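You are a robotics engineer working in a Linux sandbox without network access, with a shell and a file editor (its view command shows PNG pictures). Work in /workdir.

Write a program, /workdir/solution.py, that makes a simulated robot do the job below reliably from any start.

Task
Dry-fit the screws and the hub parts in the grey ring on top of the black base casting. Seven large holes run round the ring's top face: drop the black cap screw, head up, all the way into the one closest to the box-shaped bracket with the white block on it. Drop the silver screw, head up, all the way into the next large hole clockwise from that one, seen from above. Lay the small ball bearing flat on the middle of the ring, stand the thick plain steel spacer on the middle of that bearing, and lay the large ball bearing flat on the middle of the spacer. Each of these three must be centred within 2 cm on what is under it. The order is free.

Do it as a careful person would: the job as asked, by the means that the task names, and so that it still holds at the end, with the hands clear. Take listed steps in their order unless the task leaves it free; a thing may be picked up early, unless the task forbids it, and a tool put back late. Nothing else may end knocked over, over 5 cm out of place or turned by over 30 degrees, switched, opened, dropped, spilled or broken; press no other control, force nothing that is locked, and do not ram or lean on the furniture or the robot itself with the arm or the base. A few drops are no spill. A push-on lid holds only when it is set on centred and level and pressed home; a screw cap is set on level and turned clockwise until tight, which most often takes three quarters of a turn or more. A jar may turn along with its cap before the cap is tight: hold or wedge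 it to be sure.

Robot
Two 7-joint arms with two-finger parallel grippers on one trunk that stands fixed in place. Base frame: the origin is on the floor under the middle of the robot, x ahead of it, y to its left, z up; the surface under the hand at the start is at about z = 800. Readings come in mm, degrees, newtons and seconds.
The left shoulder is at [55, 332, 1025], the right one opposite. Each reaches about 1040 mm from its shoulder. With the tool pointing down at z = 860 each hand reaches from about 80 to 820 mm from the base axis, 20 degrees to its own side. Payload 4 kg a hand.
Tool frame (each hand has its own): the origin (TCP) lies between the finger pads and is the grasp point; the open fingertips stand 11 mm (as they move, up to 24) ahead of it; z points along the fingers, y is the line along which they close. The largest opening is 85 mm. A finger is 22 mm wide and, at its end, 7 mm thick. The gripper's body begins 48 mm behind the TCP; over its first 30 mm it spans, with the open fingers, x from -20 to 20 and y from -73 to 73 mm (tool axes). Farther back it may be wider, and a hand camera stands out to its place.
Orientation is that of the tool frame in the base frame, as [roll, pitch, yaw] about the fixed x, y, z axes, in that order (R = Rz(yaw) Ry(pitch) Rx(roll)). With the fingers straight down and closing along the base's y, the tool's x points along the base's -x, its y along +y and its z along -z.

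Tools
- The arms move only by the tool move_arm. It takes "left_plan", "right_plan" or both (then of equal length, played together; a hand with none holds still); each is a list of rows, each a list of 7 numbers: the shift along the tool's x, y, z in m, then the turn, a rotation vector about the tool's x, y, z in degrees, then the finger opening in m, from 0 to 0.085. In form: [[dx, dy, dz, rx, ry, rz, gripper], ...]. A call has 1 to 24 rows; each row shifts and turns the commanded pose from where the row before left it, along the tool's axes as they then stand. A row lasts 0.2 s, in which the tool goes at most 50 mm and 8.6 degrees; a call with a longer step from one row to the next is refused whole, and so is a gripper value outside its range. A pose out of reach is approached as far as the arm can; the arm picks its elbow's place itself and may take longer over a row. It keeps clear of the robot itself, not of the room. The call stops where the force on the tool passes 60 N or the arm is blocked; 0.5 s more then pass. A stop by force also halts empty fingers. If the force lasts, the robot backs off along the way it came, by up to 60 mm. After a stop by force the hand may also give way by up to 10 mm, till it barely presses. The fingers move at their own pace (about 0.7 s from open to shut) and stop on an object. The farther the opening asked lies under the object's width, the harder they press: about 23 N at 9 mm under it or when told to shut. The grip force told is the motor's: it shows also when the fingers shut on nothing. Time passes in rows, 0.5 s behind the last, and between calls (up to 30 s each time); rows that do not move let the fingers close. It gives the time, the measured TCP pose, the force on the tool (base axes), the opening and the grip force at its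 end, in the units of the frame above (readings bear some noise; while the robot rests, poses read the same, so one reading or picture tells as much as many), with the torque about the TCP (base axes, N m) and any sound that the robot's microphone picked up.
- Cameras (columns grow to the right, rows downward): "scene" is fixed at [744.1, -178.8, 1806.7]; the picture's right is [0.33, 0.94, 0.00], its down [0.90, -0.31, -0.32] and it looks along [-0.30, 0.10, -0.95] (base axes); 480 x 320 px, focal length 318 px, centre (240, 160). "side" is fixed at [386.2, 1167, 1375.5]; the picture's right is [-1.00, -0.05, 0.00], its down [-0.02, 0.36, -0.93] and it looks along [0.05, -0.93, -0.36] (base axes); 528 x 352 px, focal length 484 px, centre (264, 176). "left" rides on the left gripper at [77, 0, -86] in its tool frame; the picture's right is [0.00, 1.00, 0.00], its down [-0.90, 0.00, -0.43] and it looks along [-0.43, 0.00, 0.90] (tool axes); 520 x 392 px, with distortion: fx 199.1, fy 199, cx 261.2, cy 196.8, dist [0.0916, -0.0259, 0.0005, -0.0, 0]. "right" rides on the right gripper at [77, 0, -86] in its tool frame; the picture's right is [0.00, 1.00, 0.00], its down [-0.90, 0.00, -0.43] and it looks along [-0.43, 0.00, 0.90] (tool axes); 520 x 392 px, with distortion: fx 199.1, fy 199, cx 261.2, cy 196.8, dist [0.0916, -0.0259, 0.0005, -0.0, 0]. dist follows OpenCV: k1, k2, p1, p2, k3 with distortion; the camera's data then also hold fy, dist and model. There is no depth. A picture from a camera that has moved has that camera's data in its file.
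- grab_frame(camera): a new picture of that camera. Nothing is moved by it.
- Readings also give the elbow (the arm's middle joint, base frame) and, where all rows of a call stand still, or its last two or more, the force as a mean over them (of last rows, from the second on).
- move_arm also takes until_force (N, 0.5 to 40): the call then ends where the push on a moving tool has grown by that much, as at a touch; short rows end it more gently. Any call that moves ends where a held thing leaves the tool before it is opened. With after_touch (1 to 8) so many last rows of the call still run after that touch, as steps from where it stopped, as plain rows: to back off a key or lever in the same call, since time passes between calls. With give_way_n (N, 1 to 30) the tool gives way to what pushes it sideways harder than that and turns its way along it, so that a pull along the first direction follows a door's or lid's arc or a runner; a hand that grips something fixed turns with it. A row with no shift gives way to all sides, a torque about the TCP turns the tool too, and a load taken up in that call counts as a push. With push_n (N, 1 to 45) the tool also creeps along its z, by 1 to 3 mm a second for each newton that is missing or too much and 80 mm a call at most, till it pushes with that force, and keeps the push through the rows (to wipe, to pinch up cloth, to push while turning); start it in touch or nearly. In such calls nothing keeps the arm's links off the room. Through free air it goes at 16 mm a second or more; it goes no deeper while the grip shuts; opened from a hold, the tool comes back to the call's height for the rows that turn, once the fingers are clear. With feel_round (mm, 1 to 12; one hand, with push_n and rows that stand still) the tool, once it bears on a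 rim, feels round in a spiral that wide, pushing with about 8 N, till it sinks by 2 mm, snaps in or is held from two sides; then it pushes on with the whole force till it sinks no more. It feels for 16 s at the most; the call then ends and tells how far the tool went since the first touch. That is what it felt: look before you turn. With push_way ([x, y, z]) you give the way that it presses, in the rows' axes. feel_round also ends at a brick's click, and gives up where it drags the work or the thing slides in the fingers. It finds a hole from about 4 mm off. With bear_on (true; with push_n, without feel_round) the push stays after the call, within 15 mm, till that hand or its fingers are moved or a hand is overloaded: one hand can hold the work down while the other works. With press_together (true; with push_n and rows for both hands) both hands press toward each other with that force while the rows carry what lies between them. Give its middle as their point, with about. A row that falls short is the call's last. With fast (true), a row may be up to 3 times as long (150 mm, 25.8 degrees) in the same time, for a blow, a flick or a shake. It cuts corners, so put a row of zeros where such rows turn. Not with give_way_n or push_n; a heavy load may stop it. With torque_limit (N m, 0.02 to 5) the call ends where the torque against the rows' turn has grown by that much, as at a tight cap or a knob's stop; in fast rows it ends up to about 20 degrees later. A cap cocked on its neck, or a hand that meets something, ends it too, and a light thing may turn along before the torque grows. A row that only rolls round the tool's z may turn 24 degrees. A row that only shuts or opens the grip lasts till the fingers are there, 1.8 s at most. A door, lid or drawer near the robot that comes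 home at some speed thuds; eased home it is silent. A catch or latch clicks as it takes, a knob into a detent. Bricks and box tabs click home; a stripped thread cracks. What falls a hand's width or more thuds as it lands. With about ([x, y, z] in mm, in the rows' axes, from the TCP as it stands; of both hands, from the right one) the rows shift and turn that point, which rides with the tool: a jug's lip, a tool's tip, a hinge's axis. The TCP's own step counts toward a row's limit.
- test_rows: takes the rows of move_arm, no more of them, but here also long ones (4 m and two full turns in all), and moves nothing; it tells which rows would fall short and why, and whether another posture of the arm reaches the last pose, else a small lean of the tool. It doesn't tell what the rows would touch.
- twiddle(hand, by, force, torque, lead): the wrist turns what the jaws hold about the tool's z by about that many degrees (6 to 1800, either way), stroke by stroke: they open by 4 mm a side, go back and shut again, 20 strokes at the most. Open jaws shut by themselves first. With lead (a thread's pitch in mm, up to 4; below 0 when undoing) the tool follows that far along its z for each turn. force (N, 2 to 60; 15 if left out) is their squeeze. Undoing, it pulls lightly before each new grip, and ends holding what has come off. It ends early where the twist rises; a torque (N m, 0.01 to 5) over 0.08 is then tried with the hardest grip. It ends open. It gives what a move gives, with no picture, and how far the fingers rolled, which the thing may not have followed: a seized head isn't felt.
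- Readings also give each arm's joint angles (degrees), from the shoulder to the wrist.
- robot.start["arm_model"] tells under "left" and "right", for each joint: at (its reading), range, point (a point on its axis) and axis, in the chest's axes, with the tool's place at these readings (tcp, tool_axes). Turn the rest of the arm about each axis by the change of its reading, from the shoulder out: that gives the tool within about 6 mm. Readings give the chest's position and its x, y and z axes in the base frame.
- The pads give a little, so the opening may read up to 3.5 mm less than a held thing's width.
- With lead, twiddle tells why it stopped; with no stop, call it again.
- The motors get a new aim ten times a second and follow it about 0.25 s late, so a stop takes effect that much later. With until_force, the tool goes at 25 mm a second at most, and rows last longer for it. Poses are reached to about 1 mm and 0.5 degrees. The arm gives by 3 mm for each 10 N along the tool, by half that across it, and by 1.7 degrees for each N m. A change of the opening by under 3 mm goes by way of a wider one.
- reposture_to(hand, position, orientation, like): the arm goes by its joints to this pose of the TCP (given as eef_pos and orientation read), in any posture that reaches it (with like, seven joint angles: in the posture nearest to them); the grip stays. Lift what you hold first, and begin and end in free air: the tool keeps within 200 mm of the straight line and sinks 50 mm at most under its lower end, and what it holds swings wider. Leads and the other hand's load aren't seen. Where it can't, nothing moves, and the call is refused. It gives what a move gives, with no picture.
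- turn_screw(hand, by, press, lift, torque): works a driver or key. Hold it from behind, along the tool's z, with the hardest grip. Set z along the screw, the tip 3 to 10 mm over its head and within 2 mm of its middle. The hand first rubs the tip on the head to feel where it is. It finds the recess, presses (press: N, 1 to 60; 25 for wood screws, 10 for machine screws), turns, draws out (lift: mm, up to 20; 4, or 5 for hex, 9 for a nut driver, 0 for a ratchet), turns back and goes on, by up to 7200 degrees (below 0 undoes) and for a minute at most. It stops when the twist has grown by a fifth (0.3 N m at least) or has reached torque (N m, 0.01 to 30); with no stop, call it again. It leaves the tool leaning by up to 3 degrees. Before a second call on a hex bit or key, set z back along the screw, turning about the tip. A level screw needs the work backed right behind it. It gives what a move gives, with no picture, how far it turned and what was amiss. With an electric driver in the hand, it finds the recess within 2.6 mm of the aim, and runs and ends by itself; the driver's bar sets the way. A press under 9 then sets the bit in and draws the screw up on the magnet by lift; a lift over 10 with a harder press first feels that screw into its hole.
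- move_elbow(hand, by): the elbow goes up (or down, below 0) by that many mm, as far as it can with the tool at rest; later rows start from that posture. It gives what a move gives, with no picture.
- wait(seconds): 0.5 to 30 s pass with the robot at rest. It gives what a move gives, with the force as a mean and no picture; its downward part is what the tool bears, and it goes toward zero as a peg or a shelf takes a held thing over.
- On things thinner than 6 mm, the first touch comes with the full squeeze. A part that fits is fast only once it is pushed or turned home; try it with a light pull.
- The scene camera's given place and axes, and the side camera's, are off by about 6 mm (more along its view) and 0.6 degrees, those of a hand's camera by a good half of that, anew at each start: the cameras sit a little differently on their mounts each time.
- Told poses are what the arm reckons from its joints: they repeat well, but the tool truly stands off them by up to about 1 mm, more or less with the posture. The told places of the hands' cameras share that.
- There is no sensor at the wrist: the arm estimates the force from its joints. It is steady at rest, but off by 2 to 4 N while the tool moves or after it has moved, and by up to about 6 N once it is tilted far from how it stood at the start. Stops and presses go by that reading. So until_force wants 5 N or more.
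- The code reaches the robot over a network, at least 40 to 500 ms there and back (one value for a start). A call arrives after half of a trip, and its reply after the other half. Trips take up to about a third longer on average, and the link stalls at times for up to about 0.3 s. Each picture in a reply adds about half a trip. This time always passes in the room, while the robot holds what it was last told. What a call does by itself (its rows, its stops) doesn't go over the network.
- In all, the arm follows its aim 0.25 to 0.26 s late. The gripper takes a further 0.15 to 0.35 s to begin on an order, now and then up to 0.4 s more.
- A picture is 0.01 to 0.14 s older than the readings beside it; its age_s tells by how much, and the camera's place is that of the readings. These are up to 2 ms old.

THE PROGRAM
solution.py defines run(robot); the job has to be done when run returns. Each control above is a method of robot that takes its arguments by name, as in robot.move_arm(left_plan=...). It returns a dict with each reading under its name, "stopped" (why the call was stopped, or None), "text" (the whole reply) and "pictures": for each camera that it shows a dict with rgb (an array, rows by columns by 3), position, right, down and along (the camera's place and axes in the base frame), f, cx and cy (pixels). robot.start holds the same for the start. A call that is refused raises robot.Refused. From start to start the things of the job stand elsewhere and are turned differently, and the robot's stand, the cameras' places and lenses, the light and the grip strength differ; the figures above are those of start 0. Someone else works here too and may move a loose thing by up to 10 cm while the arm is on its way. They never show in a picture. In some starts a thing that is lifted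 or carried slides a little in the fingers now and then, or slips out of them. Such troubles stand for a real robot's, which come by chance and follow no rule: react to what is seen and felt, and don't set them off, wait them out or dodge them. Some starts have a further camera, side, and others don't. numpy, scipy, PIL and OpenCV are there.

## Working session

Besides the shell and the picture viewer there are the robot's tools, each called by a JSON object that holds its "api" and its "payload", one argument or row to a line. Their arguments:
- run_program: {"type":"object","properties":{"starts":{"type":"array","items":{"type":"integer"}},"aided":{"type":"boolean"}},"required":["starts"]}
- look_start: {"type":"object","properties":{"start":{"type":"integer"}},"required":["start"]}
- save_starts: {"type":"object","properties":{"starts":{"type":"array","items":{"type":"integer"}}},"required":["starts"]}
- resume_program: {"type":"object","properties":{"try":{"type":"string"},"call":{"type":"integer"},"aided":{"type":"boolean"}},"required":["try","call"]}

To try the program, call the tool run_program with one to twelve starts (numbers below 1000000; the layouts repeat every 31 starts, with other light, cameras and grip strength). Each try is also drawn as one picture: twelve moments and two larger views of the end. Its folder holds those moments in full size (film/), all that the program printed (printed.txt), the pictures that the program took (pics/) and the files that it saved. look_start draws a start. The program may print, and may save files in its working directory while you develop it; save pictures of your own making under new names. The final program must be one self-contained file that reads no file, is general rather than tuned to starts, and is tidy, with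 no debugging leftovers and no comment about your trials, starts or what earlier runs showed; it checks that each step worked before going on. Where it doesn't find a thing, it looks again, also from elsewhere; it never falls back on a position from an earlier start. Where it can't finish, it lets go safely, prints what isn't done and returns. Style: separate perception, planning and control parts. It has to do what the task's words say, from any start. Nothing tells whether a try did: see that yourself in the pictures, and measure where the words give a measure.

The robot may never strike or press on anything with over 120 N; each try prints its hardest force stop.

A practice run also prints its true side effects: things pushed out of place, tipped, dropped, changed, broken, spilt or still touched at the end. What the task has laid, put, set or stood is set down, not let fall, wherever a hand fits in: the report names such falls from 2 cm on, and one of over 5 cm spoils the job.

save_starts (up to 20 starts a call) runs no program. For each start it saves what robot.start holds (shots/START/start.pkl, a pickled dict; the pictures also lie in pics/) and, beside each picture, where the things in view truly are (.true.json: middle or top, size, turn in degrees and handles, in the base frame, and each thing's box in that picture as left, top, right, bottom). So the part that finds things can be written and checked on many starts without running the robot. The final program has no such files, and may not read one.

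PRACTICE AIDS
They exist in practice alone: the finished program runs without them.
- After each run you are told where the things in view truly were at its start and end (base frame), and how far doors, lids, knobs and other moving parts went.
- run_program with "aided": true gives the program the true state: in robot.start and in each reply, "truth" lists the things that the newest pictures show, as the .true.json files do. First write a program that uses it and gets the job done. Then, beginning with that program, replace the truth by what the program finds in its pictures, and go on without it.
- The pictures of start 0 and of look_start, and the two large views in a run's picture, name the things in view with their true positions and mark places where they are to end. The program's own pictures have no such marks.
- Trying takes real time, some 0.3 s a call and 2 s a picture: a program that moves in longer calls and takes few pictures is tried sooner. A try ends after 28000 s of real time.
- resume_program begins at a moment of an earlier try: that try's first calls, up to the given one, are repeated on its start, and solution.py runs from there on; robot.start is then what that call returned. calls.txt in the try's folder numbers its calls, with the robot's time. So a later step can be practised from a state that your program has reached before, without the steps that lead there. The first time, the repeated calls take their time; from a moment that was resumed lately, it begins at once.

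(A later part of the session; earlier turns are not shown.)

```bash
cd /workdir; cat src/20_ring.py src/30_loose.py
```

```text
# The ring

@dataclass
class Ring:
    middle: np.ndarray
    yaw: float

    def to_base(self, points):
        return np.asarray(points, float) @ turn("z", self.yaw).T + self.middle

    def to_own(self, points):
        return (np.asarray(points, float) - self.middle) @ turn("z", self.yaw)

    @property
    def holes(self):
        return self.to_base(RING_HOLES * [1, 1, 0])


def search_ring(view):
    """Likely poses of the ring, best first: where its pattern of holes fits dark spots."""
    step, pad = 2.0, 40
    grid = level_grid((380, -620), (1000, 320), BENCH_Z + RING_HEIGHT, step)
    top = cv2.GaussianBlur(view.sample(view.log, grid), (0, 0), 0.8)
    around = [np.roll(top, np.round(5 * way[:2]).astype(int), (0, 1))
              for way in heading(np.arange(0, 360, 45))]
    spots = np.tanh(4 * np.maximum(np.min(around, axis=0) - top, 0)) * view.sees(grid)
    spots = np.pad(cv2.GaussianBlur(spots, (0, 0), 1.0), pad)
    best, best_yaw = np.zeros_like(top), np.zeros_like(top)
    for yaw in range(-180, 180, 3):
        shifts = np.round(Ring(np.zeros(3), yaw).holes[:, :2] / step).astype(int) + pad
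        score = sum(spots[i:i + top.shape[0], j:j + top.shape[1]] for i, j in shifts)
        best_yaw[score > best] = yaw
        best = np.maximum(best, score)
    return [Ring(grid[index], float(best_yaw[index])) for index in peaks(best, 9, 3)]


def fit_hole(view, guess, radius, reach):
    """The middle of a dark hole near guess, or None where its rim isn't seen nearly all round."""
    spokes = heading(np.arange(0, 360, 15))
    if not view.sees(guess + radius * spokes).all():
        return None
    stretch = np.linalg.norm(view.project(guess + spokes) - view.project(guess), axis=1)
    gap = np.clip(1.0 / stretch, 0.7, 0.6 * radius)[:, None]
    layer = np.sqrt(view.grey)

    def rim(shifts, layer):
        middles = guess + np.insert(shifts, 2, 0, axis=1)[:, None]
        return (view.sample(layer, middles + (radius + gap) * spokes)
                - view.sample(layer, middles + (radius - gap) * spokes))

    shifts = lattice(*[np.arange(-reach, reach + 0.1, 0.75)] * 2)
    start = shifts[np.argmax(np.tanh(2 * rim(shifts, view.log)).mean(axis=1))]
    shift, _ = climb(lambda rows: rim(rows, layer).mean(axis=1), start, [0.4, 0.4], rounds=5)
    if np.percentile(rim(shift[None], view.log), 20) < 0.08:
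        return None
    return guess + np.append(shift, 0)


def register(view, ring, reach=6.0, skip=()):
    """The view with its camera pose corrected so that it shows the holes where ring has them.

    None if too few holes agree. Holes whose numbers are in skip are left out.
    """
    told = view

    def posed(change):
        return told.posed(told.place + change[:3],
                          Rotation.from_rotvec(change[3:], degrees=True).as_matrix() @ told.axes)

    for span, tolerance in ((reach, 2.0), (2.25, 0.8)):
        pairs = [(hole, fit_hole(view, hole, radius, span))
                 for number, (hole, radius) in enumerate(zip(ring.holes, RING_HOLES[:, 2]))
                 if number not in skip]
        pairs = [(hole, view.project(seen)) for hole, seen in pairs if seen is not None]
        if len(pairs) < 5:
            return None
        holes, pixels = map(np.array, zip(*pairs))

        def misfit(change):
            return np.append((posed(change).project(holes) - pixels).ravel() / 0.15,
                             change / [8, 8, 8, 0.4, 0.4, 0.4])

        view = posed(optimize.least_squares(misfit, np.zeros(6), loss="soft_l1").x)
        view.agreeing = int((np.linalg.norm(view.project(holes) - pixels, axis=1) < tolerance).sum())
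        view.pairs = holes, pixels #DEV
        if view.agreeing < max(5, 0.6 * len(holes)):
            return None
    return view


def refine_ring(view, ring, reach=6.0, least=8):
    """The ring's pose as this view's camera sees it, or None unless least holes bear it out."""
    fitted = register(view, ring, reach)
    if fitted is None or fitted.agreeing < least:
        return None
    back = view.axes @ fitted.axes.T
    return Ring(view.place + back @ (ring.middle - fitted.place),
                azimuth_of(back @ heading(ring.yaw)))


# Loose things

@dataclass
class Sighting:
    foot: np.ndarray      # under the thing's middle, on what it rests on
    score: float
    azimuth: float = 0.0  # of a screw: the way from its tip to its head


def slope_field(view, grid, step):
    """Unit directions of the brightness slope on a grid, as complex numbers; 0 where it's flat."""
    top = cv2.GaussianBlur(view.sample(view.log, grid), (0, 0), 0.7)
    along_x, along_y = np.gradient(top, step)
    slope = along_x + 1j * along_y
    return slope / np.hypot(np.abs(slope), 0.025) * view.sees(grid)


def circle_votes(field, radius, order):
    """For each cell, the mean outward part of a field on the circle of that radius round it."""
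    span = np.arange(-int(radius) - 3, int(radius) + 4)
    offset = span[:, None] + 1j * span
    weight = np.exp(-(np.abs(offset) - radius) ** 2 / 0.7)
    kernel = weight / weight.sum() * np.exp(1j * order * np.angle(offset))
    return sum(cv2.filter2D(part(field).astype(np.float32), -1, part(kernel).astype(np.float32),
                            borderType=cv2.BORDER_CONSTANT) for part in (np.real, np.imag))


def find_part(view, part, low, high, floor):
    """Sightings, best first, of a hub part lying flat at the height floor, from low to high."""
    z = floor + part.height
    step = 1.0
    grid = level_grid(low - part.radius, high + part.radius, z, step)
    field = slope_field(view, grid, step)
    seen = view.sees(grid).astype(complex)

    def votes(radius, sign):
        share = np.maximum(circle_votes(seen, radius / step, 0), 0.7)
        if sign:
            return sign * circle_votes(field, radius / step, 1) / share
        return circle_votes(field ** 2, radius / step, 2) / share

    score = np.min([votes(*edge) for edge in part.edges], axis=0)
    for radius in part.plain:
        score -= 0.5 * np.maximum(votes(radius, 0), 0)
    return [Sighting(centre_part(view, part, grid[index]) - part.height * UP, float(score[index]))
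            for index in peaks(score, 31, 3)]


def centre_part(view, part, top):
    """The middle of a part's top, to a fraction of a pixel."""
    spokes = heading(np.arange(0, 360, 6))
    gap = view.pixel_size(top)

    def sharpness(shifts):
        middles = top + np.insert(shifts, 2, 0, axis=1)[:, None]
        total = 0
        for radius, sign in part.edges:
            rise = np.tanh(view.sample(view.log, middles + (radius + gap) * spokes)
                           - view.sample(view.log, middles + (radius - gap) * spokes))
            total = total + (sign * rise if sign else np.abs(rise)) @ view.sees(top + radius * spokes)
        return total

    return top + np.append(climb(sharpness, [0, 0], [0.4, 0.4], rounds=3)[0], 0)


def screw_outline(screw, along, across):
    """Distance outside a screw's outline; along runs from its middle toward its head."""
    across = np.abs(across)
    shank = np.maximum(np.abs(along) - screw.length / 2, across - screw.shank / 2)
    head = np.maximum(np.abs(along - (screw.length - screw.head) / 2) - screw.head / 2,
                      across - screw.width / 2)
    return np.minimum(shank, head)


def screw_layers(view, screw, grid, step):
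    """Two maps on a grid: how much each cell looks like this screw, and how unlike bare bench."""
    top = view.sample(view.log, grid)
    size = 2 * int(18 / step) + 1
    ground = cv2.medianBlur(view.sample(view.grey, grid).astype(np.uint8), size)
    relief = top - np.log(ground.astype(np.float32) + 15)
    if screw.black:
        like = np.clip((-relief - 0.3) / 0.5, 0, 1)
        busy = np.clip((np.abs(relief) - 0.2) / 0.4, 0, 1)
    else:
        size = 2 * int(7 / step) + 1
        opened = cv2.morphologyEx(cv2.GaussianBlur(top, (0, 0), 1 / step), cv2.MORPH_OPEN,
                                  cv2.getStructuringElement(cv2.MORPH_ELLIPSE, (size, size)))
        like = np.clip((top - opened - 0.08) / 0.25, 0, 1)
        busy = np.maximum(like, np.clip((-relief - 0.3) / 0.4, 0, 1))
    colour = view.sample(np.log((view.rgb[..., 0] + 25) / (view.rgb[..., 2] + 25)), grid)
    hidden = ~view.sees(grid)
    if not hidden.all():
        hidden |= np.abs(colour - np.median(colour[~hidden])) > 0.45
    return np.where(hidden, 0, like).astype(np.float32), np.where(hidden, 0.6, busy).astype(np.float32)


def find_screw(view, screw, low, high, floor):
    """Sightings, best first, of a screw lying at the height floor, from low to high."""
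    step = 1.5
    grid = level_grid(low - 35, high + 35, floor + (screw.width + screw.shank) / 4, step)
    like, busy = screw_layers(view, screw, grid, step)
    span = np.arange(-24, 25) * step
    best, best_azimuth = np.zeros_like(like), np.zeros_like(like)
    for azimuth in range(0, 360, 12):
        own = (span[:, None] + 1j * span) * np.exp(-1j * np.radians(azimuth))
        outside = screw_outline(screw, own.real, own.imag)
        body, margin = np.float32(outside < -0.5), np.float32((outside > 3) & (outside < 11))
        score = (cv2.filter2D(like, -1, body / body.sum())
                 - 1.5 * cv2.filter2D(busy, -1, margin / margin.sum()))
        best_azimuth[score > best] = azimuth
        best = np.maximum(best, score)
    sightings = []
    for index in peaks(best, 25, 3):
        middle, azimuth = align_screw(view, screw, grid[index], best_azimuth[index])
        sightings.append(Sighting(np.append(middle[:2], floor), float(best[index]), azimuth))
    return sightings


def align_screw(view, screw, middle, azimuth):
    """The middle of a lying screw and the way its head points, from a rough guess of its line."""
    step = 0.75
    grid = level_grid(middle - 48, middle + 48, middle[2], step)
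    like, _ = screw_layers(view, screw, grid, step)
    own = lattice(np.arange(-23.5, 24), np.arange(-8.25, 8.5, 0.5))
    body = own[screw_outline(screw, *own.T) < 0] @ [1, 1j]

    def cover(rows):
        points = (rows[:, :1] + 1j * rows[:, 1:2] + body * np.exp(1j * np.radians(rows[:, 2:])))
        cells = [(points.real - grid[0, 0, 0]) / step, (points.imag - grid[0, 0, 1]) / step]
        return ndimage.map_coordinates(soft, cells, order=1).mean(axis=1)

    soft = cv2.GaussianBlur(like, (0, 0), 1.0 / step)
    fits = [climb(cover, [*middle[:2], way], [1.5, 1.5, 3], rounds=4) for way in (azimuth, azimuth + 180)]
    align_screw.margin = abs(fits[0][1] - fits[1][1]) #DEV
    (x, y, azimuth), _ = max(fits, key=lambda fit: fit[1])
    return np.array([x, y, middle[2]]), float(azimuth)


def find(view, thing, low, high, floor):
    finder = find_screw if isinstance(thing, Screw) else find_part
    return finder(view, thing, np.asarray(low, float), np.asarray(high, float), floor)
```

```bash
cd /workdir; cat dev/mod.py dev/lib.py dev/show.py dev/sheet.py; cat solution.py
```

```text
import glob,pickle,json,sys,time
sys.path.insert(0,'/workdir/dev')
from sheet import sheet,save
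for _f in sorted(glob.glob('/workdir/src/[0-8]*.py')): exec(compile(open(_f).read(),_f,'exec'))
np.set_printoptions(precision=2,suppress=True,linewidth=170)
def start(s): return pickle.load(open(f'/workdir/shots/{s}/start.pkl','rb'))
def start_truth(s):
    T={}
    for f in glob.glob(f'/workdir/shots/{s}/pics/*.true.json'):
        for t in json.load(open(f))['things']: T[t['name']]=t
    return T
NAMES={'cap screw':CAP_SCREW,'zinc screw':SILVER_SCREW,'small ball bearing':SMALL_BEARING,'large steel spacer':SPACER,'large ball bearing':LARGE_BEARING}
import numpy as np, cv2, pickle
from scipy.spatial.transform import Rotation as Rot
def pose(r,h): return np.array(r[h+'_eef_pos'],float), Rot.from_euler('xyz',r[h+'_orientation'],degrees=True).as_matrix()
DOWN=np.diag([-1.,1,-1])
def Rz(a): return Rot.from_euler('z',a,degrees=True).as_matrix()
def Ry(a): return Rot.from_euler('y',a,degrees=True).as_matrix()
def Rx(a): return Rot.from_euler('x',a,degrees=True).as_matrix()
class Arm:
    def __init__(s,robot,h):
        s.r=robot;s.h=h;s.last=robot.start;s.p,s.R=pose(robot.start,h);s.g=min(85,robot.start[h+'_width'])
    def rows(s,p,R,g,step=45,ang=8):
        rv=Rot.from_matrix(s.R.T@R).as_rotvec(degrees=True)
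        n=int(max(1,np.ceil(np.linalg.norm(p-s.p)/step),np.ceil(np.linalg.norm(rv)/ang)))
        out=[];Rc=s.R
        for i in range(n):
            out.append([*(Rc.T@(p-s.p)/n/1000),*(rv/n),g/1000]);Rc=Rc@Rot.from_rotvec(rv/n,degrees=True).as_matrix()
        return [[float(v) for v in r] for r in out]
    def go(s,p=None,R=None,g=None,step=45,ang=8,**kw):
        p=s.p if p is None else np.array(p,float);R=s.R if R is None else R;g=s.g if g is None else g
        rows=s.rows(p,R,g,step,ang);s.g=g
        for i in range(0,len(rows),24):
            r=s.r.move_arm(**{s.h+'_plan':rows[i:i+24]},**kw)
            if r['stopped']:break
        s.last=r;pm,Rm=pose(r,s.h)
        e=np.linalg.norm(pm-p);a=np.degrees(Rot.from_matrix(Rm.T@R).magnitude())
        print(s.h,'go',p.round(1),'->',pm,'err %.1f %.1f'%(e,a),r['stopped'],r[s.h+'_ft_force'],r[s.h+'_width'],r[s.h+'_joint angles'],list(r['pictures']),r['time'])
        s.p,s.R=pm,Rm
        if r["stopped"] or e>3 or a>2: print(r["text"].split("chest axes")[1][60:], [l for l in r["text"].split(chr(10)) if "reach" in l])
        return r
import numpy as np
from scipy.spatial.transform import Rotation as Rot
def rotm(a,t):
    K=np.array([[0,-a[2],a[1]],[a[2],0,-a[0]],[-a[1],a[0],0]]);return np.eye(3)+np.sin(t)*K+(1-np.cos(t))*K@K
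class Kin:
    def __init__(s,start,h):
        m=start['arm_model'][h];o=np.array(start['chest position']);A=np.array(start['chest axes']).T
        s.at=np.array(m['at']);s.lo,s.hi=np.array(m['range']).T
        s.pt=np.array(m['point'])@A.T+o;s.ax=np.array(m['axis'])@A.T;s.ax/=np.linalg.norm(s.ax,axis=1)[:,None]
        s.tcp=A@m['tcp']+o;s.R=A@np.array(m['tool_axes']).T
    def fk(s,q):
        R=np.eye(3);t=np.zeros(3);P=[];X=[]
        for p,a,d in zip(s.pt,s.ax,np.radians(np.array(q)-s.at)):
            P.append(R@p+t);X.append(R@a);M=rotm(a,d);t=t+R@(p-M@p);R=R@M
        return R@s.tcp+t,R@s.R,np.array(P),np.array(X)
    def ik(s,p,R,q,pref=None,n=60):
        q=np.array(q,float)
        for i in range(n):
            p0,R0,P,X=s.fk(q);e=np.r_[(p-p0)/300,Rot.from_matrix(R@R0.T).as_rotvec()]
            J=np.r_[np.cross(X,p0-P).T/300,X.T];Ji=J.T@np.linalg.inv(J@J.T+1e-3*np.eye(6))
            d=Ji@e
            if pref is not None and i<n-10:
                z=np.zeros(7);z[2]=-0.3*np.radians(q[2]-pref);d+=z-Ji@J@z
            d*=min(1,0.4/np.abs(d).max());q=np.clip(q+np.degrees(d),s.lo,s.hi)
        return q,np.linalg.norm(e)*300
np.set_printoptions(precision=1,suppress=True,linewidth=150)
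def ori(az,tilt,roll=0):
    return Rz(az)@Ry(-tilt)@np.diag([1.,-1,-1])@Rz(roll)
def repost(A,K,p,R,pref=0):
    p=np.array(p,float);sg=1 if A.h=='right' else -1
    w=p-R[:,2]*310;az=np.degrees(np.arctan2(w[1]+330*sg,w[0]-60))
    q,e=K.ik(p,R,[az*sg,10,0,80,0,60,0],pref)
    print('ik',q,e)
    try:
        r=A.r.reposture_to(hand=A.h,position=p.tolist(),orientation=Rot.from_matrix(R).as_euler('xyz',degrees=True).tolist(),like=q.tolist())
    except A.r.Refused as e:
        print('REFUSED',e);return
    A.p,A.R=pose(r,A.h);A.last=r
    print(A.h,'repost',A.p,r[A.h+'_joint angles'],r['stopped'],r['time'])
    return r
import sys,cv2,numpy as np,glob,os
sys.path.insert(0,'/workdir/dev')
from sheet import sheet
# show.py out cols scale files...
out,cols,k=sys.argv[1],int(sys.argv[2]),float(sys.argv[3])
ims=[]
for f in sys.argv[4:]:
    box=None
    if '@' in f: f,b=f.split('@');box=[int(v) for v in b.split(',')]
    im=cv2.imread(f)
    if box: im=im[box[1]:box[3],box[0]:box[2]]
    im=cv2.resize(im,None,fx=k,fy=k,interpolation=cv2.INTER_CUBIC if k>1 else cv2.INTER_AREA)
    cv2.putText(im,os.path.basename(f)[:-4],(4,14),0,0.45,(0,0,255),1);ims.append(im)
cv2.imwrite(out,sheet(ims,cols))
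import pickle,sys,numpy as np,cv2
def sheet(ims,cols):
    h=max(i.shape[0] for i in ims);w=max(i.shape[1] for i in ims)
    rows=(len(ims)+cols-1)//cols
    S=np.zeros((rows*h,cols*w,3),np.uint8)
    for k,i in enumerate(ims):
        if i.ndim==2:i=np.dstack([i]*3)
        S[(k//cols)*h:(k//cols)*h+i.shape[0],(k%cols)*w:(k%cols)*w+i.shape[1]]=i
    return S
def save(n,im): cv2.imwrite(n,im[...,::-1] if im.ndim==3 else im)
if __name__=='__main__':
    for cam in ['scene','left','right']:
        ims=[]
        for s in range(12):
            p=pickle.load(open(f'shots/{s}/start.pkl','rb'))['pictures']
            im=p[cam]['rgb'].copy();cv2.putText(im,str(s),(5,20),0,0.7,(255,0,0),2);ims.append(im)
        save(f'dev/sheet_{cam}.png',sheet(ims,3))
import numpy as np, cv2, pickle
from scipy.spatial.transform import Rotation as Rot
def pose(r,h): return np.array(r[h+'_eef_pos'],float), Rot.from_euler('xyz',r[h+'_orientation'],degrees=True).as_matrix()
DOWN=np.diag([-1.,1,-1])
def Rz(a): return Rot.from_euler('z',a,degrees=True).as_matrix()
def Ry(a): return Rot.from_euler('y',a,degrees=True).as_matrix()
def Rx(a): return Rot.from_euler('x',a,degrees=True).as_matrix()
class Arm:
    def __init__(s,robot,h):
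        s.r=robot;s.h=h;s.last=robot.start;s.p,s.R=pose(robot.start,h);s.g=min(85,robot.start[h+'_width'])
    def rows(s,p,R,g,step=45,ang=8):
        rv=Rot.from_matrix(s.R.T@R).as_rotvec(degrees=True)
        n=int(max(1,np.ceil(np.linalg.norm(p-s.p)/step),np.ceil(np.linalg.norm(rv)/ang)))
        out=[];Rc=s.R
        for i in range(n):
            out.append([*(Rc.T@(p-s.p)/n/1000),*(rv/n),g/1000]);Rc=Rc@Rot.from_rotvec(rv/n,degrees=True).as_matrix()
        return [[float(v) for v in r] for r in out]
    def go(s,p=None,R=None,g=None,step=45,ang=8,**kw):
        p=s.p if p is None else np.array(p,float);R=s.R if R is None else R;g=s.g if g is None else g
        rows=s.rows(p,R,g,step,ang);s.g=g
        for i in range(0,len(rows),24):
            r=s.r.move_arm(**{s.h+'_plan':rows[i:i+24]},**kw)
            if r['stopped']:break
        s.last=r;pm,Rm=pose(r,s.h)
        e=np.linalg.norm(pm-p);a=np.degrees(Rot.from_matrix(Rm.T@R).magnitude())
        print(s.h,'go',p.round(1),'->',pm,'err %.1f %.1f'%(e,a),r['stopped'],r[s.h+'_ft_force'],r[s.h+'_width'],r[s.h+'_joint angles'],list(r['pictures']),r['time'])
        s.p,s.R=pm,Rm
        if r["stopped"] or e>3 or a>2: print(r["text"].split("chest axes")[1][60:], [l for l in r["text"].split(chr(10)) if "reach" in l])
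        return r
import numpy as np
from scipy.spatial.transform import Rotation as Rot
def rotm(a,t):
    K=np.array([[0,-a[2],a[1]],[a[2],0,-a[0]],[-a[1],a[0],0]]);return np.eye(3)+np.sin(t)*K+(1-np.cos(t))*K@K
class Kin:
    def __init__(s,start,h):
        m=start['arm_model'][h];o=np.array(start['chest position']);A=np.array(start['chest axes']).T
        s.at=np.array(m['at']);s.lo,s.hi=np.array(m['range']).T
        s.pt=np.array(m['point'])@A.T+o;s.ax=np.array(m['axis'])@A.T;s.ax/=np.linalg.norm(s.ax,axis=1)[:,None]
        s.tcp=A@m['tcp']+o;s.R=A@np.array(m['tool_axes']).T
    def fk(s,q):
        R=np.eye(3);t=np.zeros(3);P=[];X=[]
        for p,a,d in zip(s.pt,s.ax,np.radians(np.array(q)-s.at)):
            P.append(R@p+t);X.append(R@a);M=rotm(a,d);t=t+R@(p-M@p);R=R@M
        return R@s.tcp+t,R@s.R,np.array(P),np.array(X)
    def ik(s,p,R,q,pref=None,n=60):
        q=np.array(q,float)
        for i in range(n):
            p0,R0,P,X=s.fk(q);e=np.r_[(p-p0)/300,Rot.from_matrix(R@R0.T).as_rotvec()]
            J=np.r_[np.cross(X,p0-P).T/300,X.T];Ji=J.T@np.linalg.inv(J@J.T+1e-3*np.eye(6))
            d=Ji@e
            if pref is not None and i<n-10:
                z=np.zeros(7);z[2]=-0.3*np.radians(q[2]-pref);d+=z-Ji@J@z
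            d*=min(1,0.4/np.abs(d).max());q=np.clip(q+np.degrees(d),s.lo,s.hi)
        return q,np.linalg.norm(e)*300
np.set_printoptions(precision=1,suppress=True,linewidth=150)
def ori(az,tilt,roll=0):
    return Rz(az)@Ry(-tilt)@np.diag([1.,-1,-1])@Rz(roll)
def repost(A,K,p,R,pref=0):
    p=np.array(p,float);sg=1 if A.h=='right' else -1
    w=p-R[:,2]*310;az=np.degrees(np.arctan2(w[1]+330*sg,w[0]-60))
    q,e=K.ik(p,R,[az*sg,10,0,80,0,60,0],pref)
    print('ik',q,e)
    try:
        r=A.r.reposture_to(hand=A.h,position=p.tolist(),orientation=Rot.from_matrix(R).as_euler('xyz',degrees=True).tolist(),like=q.tolist())
    except A.r.Refused as e:
        print('REFUSED',e);return
    A.p,A.R=pose(r,A.h);A.last=r
    print(A.h,'repost',A.p,r[A.h+'_joint angles'],r['stopped'],r['time'])
    return r
def tip(w): return 11+np.sqrt(57.15**2-(w/2-5.5)**2)-43.6
def run(robot):
    T={t['name']:t for t in robot.start['truth']}
    L=Arm(robot,'left');R=Arm(robot,'right');KL=Kin(robot.start,'left');KR=Kin(robot.start,'right')
    c=np.array(T['gear ring face']['top'])
    log=[]
    def grab(h):
        r=robot.grab_frame(camera=h)
        log.append((h,r['pictures'][h],{k:v for k,v in R.last.items()},{k:v for k,v in L.last.items()},r['truth']));pickle.dump(log,open('log.pkl','wb'))
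        return {t['name']:t for t in r['truth']}
    r=repost(R,KR,[400,-280,1260],ori(15,55));grab('right')
    repost(L,KL,[350,520,1330],ori(20,55));grab('left')
    z=1134
    for n,d,h in [('small ball bearing',52,15),('large steel spacer',52,34),('large ball bearing',80,18)]:
        p=np.array(T[n]['centre']);az=np.degrees(np.arctan2(p[1]+330,p[0]-60));t=30
        if n.startswith('small'): az+=70
        O=ori(az,t);s,co=np.sin(np.radians(t)),np.cos(np.radians(t))
        low=2 if h<20 else 12
        # TCP such that lowest finger corner is `low` above the table, and part's axis passes the pad centre line 9 mm behind tip
        hz=low+tip(d)*co+11*s
        back=(tip(d)-9)*s
        def tcp(xy,z0,az): return np.array([xy[0]-back*np.cos(np.radians(az)),xy[1]-back*np.sin(np.radians(az)),z0+hz])
        R.go([400,-50,1150],ori(40,30),g=85);grab('right')
        g=tcp(p,800,az)
        R.go(g+[0,0,120],O);grab('right')
        R.go(g+[0,0,40],O);grab('right')
        R.go(g,O,step=10)
        r=R.go(g=0);print(grab('right').get(n));print(r['right_grip_force'])
        if r['right_width']<30: return
        R.go(g+[0,0,100],O,step=25)
        R.go([430,-100,1220],ori(25,t));print(grab('right').get(n));print(robot.wait(seconds=1)['right_ft_force'])
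        O=ori(12,t);g=tcp(c,z,12)
        R.go(g+[0,0,40],O);print(grab('right').get(n))
        R.go(g+[0,0,8],O,step=10)
        R.go(g+[0,0,-20],O,step=2,until_force=7);print(grab('right').get(n));robot.grab_frame(camera='side')
        R.go(g=min(85,d+12));tt=grab('right').get(n);print(tt);z=tt['foot_top_z'][1]
        if z<1120: return
        R.go(R.p+[0,0,50],step=15);print(grab('right').get(n))
        R.go([430,-150,1250],ori(25,t))
    robot.grab_frame(camera='side')
```

```bash
cd /workdir; python dev/show.py dev/z.png 2 1.5 start0/pics/000_scene.png start0/pics/000_side.png start0/pics/000_right.png start0/pics/000_left.png; ls runs/004_start3 runs/004_start3/pics; cat runs/004_start3/calls.txt | head -90
```

```text
runs/004_start3:
calls.txt
film
film.png
log.pkl
pics
printed.txt
solution.py

runs/004_start3/pics:
000_left.json
000_left.png
000_right.json
000_right.png
000_scene.json
000_scene.png
000_side.json
000_side.png
006_right.json
006_right.png
009_right.json
009_right.png
011_right.json
011_right.png
014_right.json
014_right.png
017_right.json
017_right.png
024_right.json
024_right.png
026_right.json
026_right.png
028_right.json
028_right.png
030_right.json
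030_right.png
033_right.json
033_right.png
037_right.json
037_right.png
041_left.json
041_left.png
044_right.json
044_right.png
045_left.json
045_left.png
046_side.json
046_side.png
049_right.json
049_right.png
050_left.json
050_left.png
052_right.json
052_right.png
054_right.json
054_right.png
055_left.json
055_left.png
063_right.json
063_right.png
066_right.json
066_right.png
068_right.json
068_right.png
070_right.json
070_right.png
072_right.json
072_right.png
076_right.json
076_right.png
080_left.json
080_left.png
083_right.json
083_right.png
084_left.json
084_left.png
085_side.json
085_side.png
088_right.json
088_right.png
089_left.json
089_left.png
091_right.json
091_right.png
093_right.json
093_right.png
094_left.json
094_left.png
1 7.4 s reposture_to
2 18.5 s reposture_to
3 21.4 s move_arm
4 21.6 s grab_frame
5 24.0 s move_arm
6 24.2 s grab_frame
7 27.5 s move_arm
8 27.6 s grab_frame
9 30.7 s move_arm
10 30.8 s grab_frame
11 37.2 s move_arm
12 37.4 s grab_frame
13 39.2 s move_arm
14 42.3 s move_arm
15 45.9 s move_arm
16 48.3 s move_arm
17 48.4 s grab_frame
18 50.0 s move_arm
19 50.1 s grab_frame
20 51.1 s move_arm
21 51.3 s grab_frame
22 52.7 s move_arm
23 52.9 s grab_frame
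24 54.4 s move_arm
25 54.5 s grab_frame
26 57.6 s move_arm
27 60.7 s move_arm
28 60.8 s grab_frame
29 64.2 s move_arm
30 66.2 s move_arm
31 66.3 s grab_frame
32 68.6 s move_arm
33 69.9 s move_arm
34 70.0 s grab_frame
35 70.2 s grab_frame
36 70.4 s grab_frame
37 74.1 s move_arm
38 74.3 s grab_frame
39 74.5 s grab_frame
40 75.8 s move_arm
41 75.9 s grab_frame
42 77.0 s move_arm
43 77.2 s grab_frame
44 77.4 s grab_frame
45 79.5 s move_arm
46 82.1 s move_arm
47 84.8 s move_arm
48 86.8 s move_arm
49 88.7 s move_arm
50 88.8 s grab_frame
51 90.4 s move_arm
52 90.5 s grab_frame
53 91.7 s move_arm
54 91.8 s grab_frame
55 93.3 s move_arm
56 93.5 s grab_frame
57 94.9 s move_arm
58 95.0 s grab_frame
59 96.6 s move_arm
60 98.6 s move_arm
61 98.8 s grab_frame
62 102.2 s move_arm
63 103.5 s move_arm
64 103.6 s grab_frame
65 105.6 s move_arm
66 107.2 s move_arm
67 107.3 s grab_frame
68 107.5 s grab_frame
69 107.7 s grab_frame
70 109.6 s move_arm
71 109.7 s grab_frame
72 109.9 s grab_frame
73 111.2 s move_arm
74 111.4 s grab_frame
75 112.6 s move_arm
76 112.7 s grab_frame
77 112.9 s grab_frame
78 115.1 s move_arm
79 117.7 s move_arm
80 120.0 s move_arm
```

View /workdir/dev/z.png

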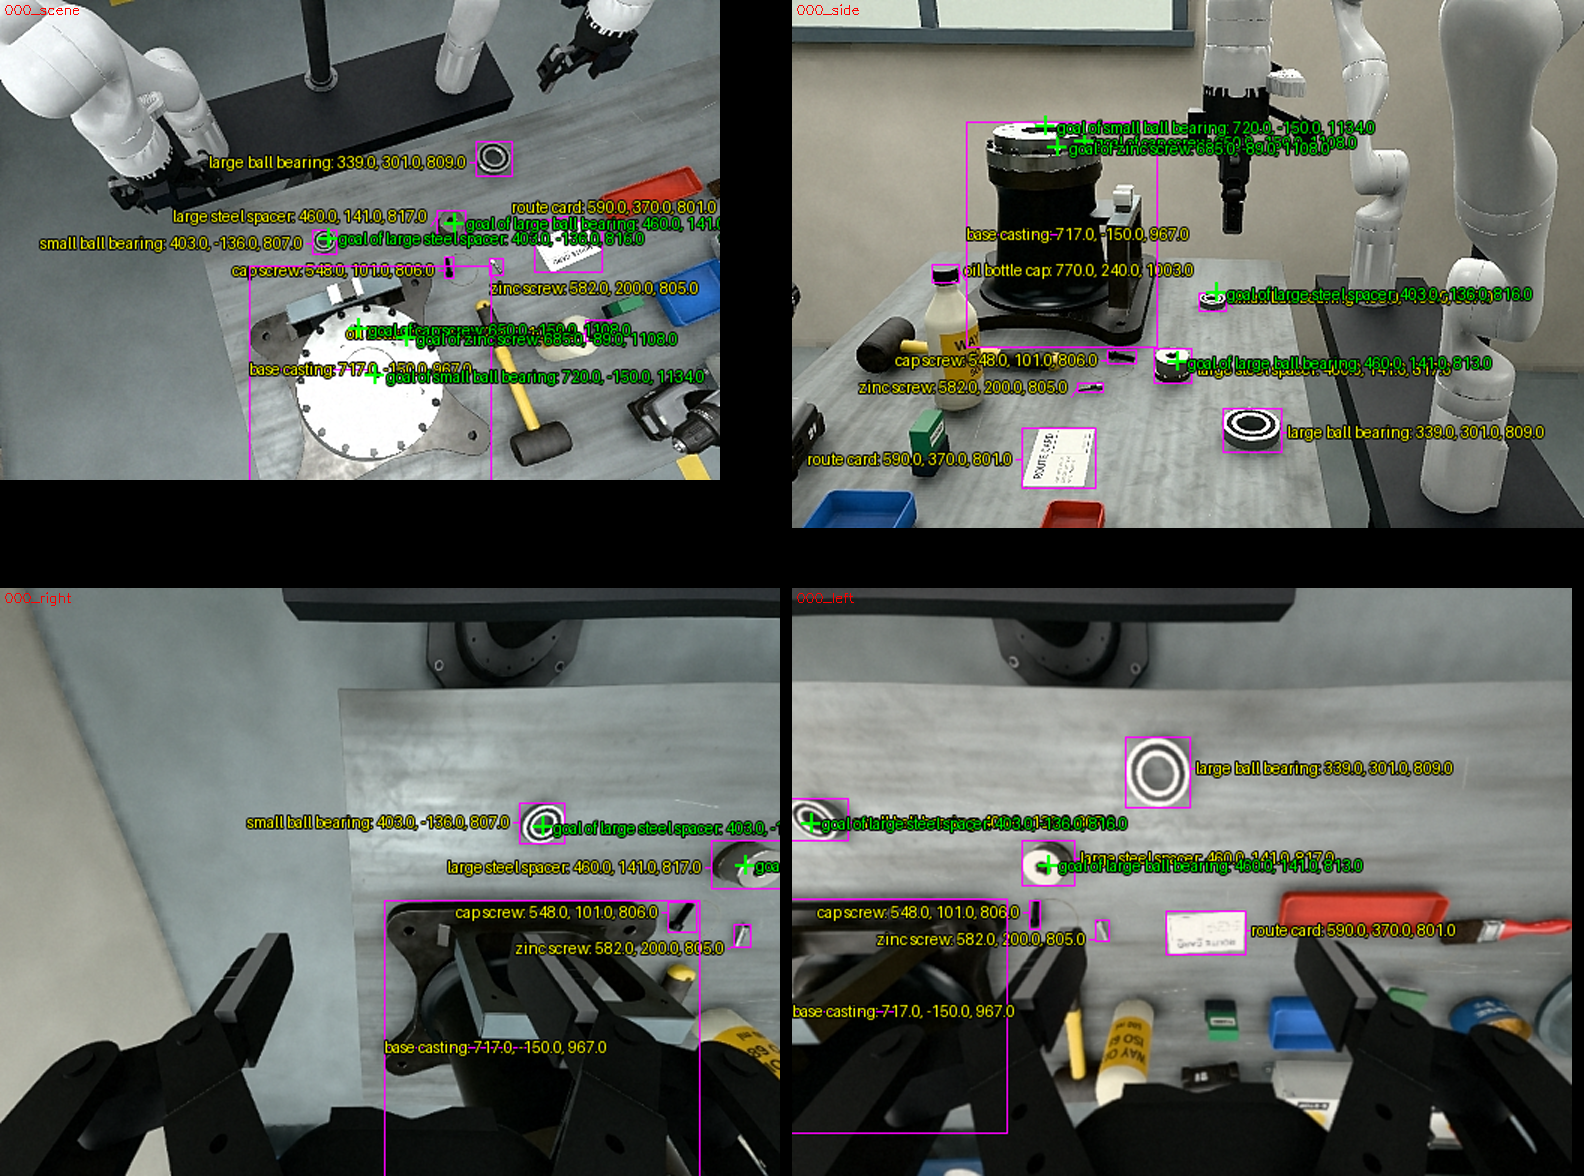

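```bash
cd /workdir; P=runs/004_start3/pics; python dev/show.py dev/z.png 3 1.1 $P/041_left.png $P/045_left.png $P/044_right.png $P/080_left.png $P/084_left.png $P/083_right.png $P/089_left.png $P/094_left.png $P/093_right.png;  python dev/show.py dev/z2.png 3 1.1 $P/024_right.png $P/026_right.png $P/028_right.png $P/030_right.png $P/033_right.png $P/063_right.png $P/066_right.png $P/068_right.png $P/072_right.png
```

```text
(no output)
```

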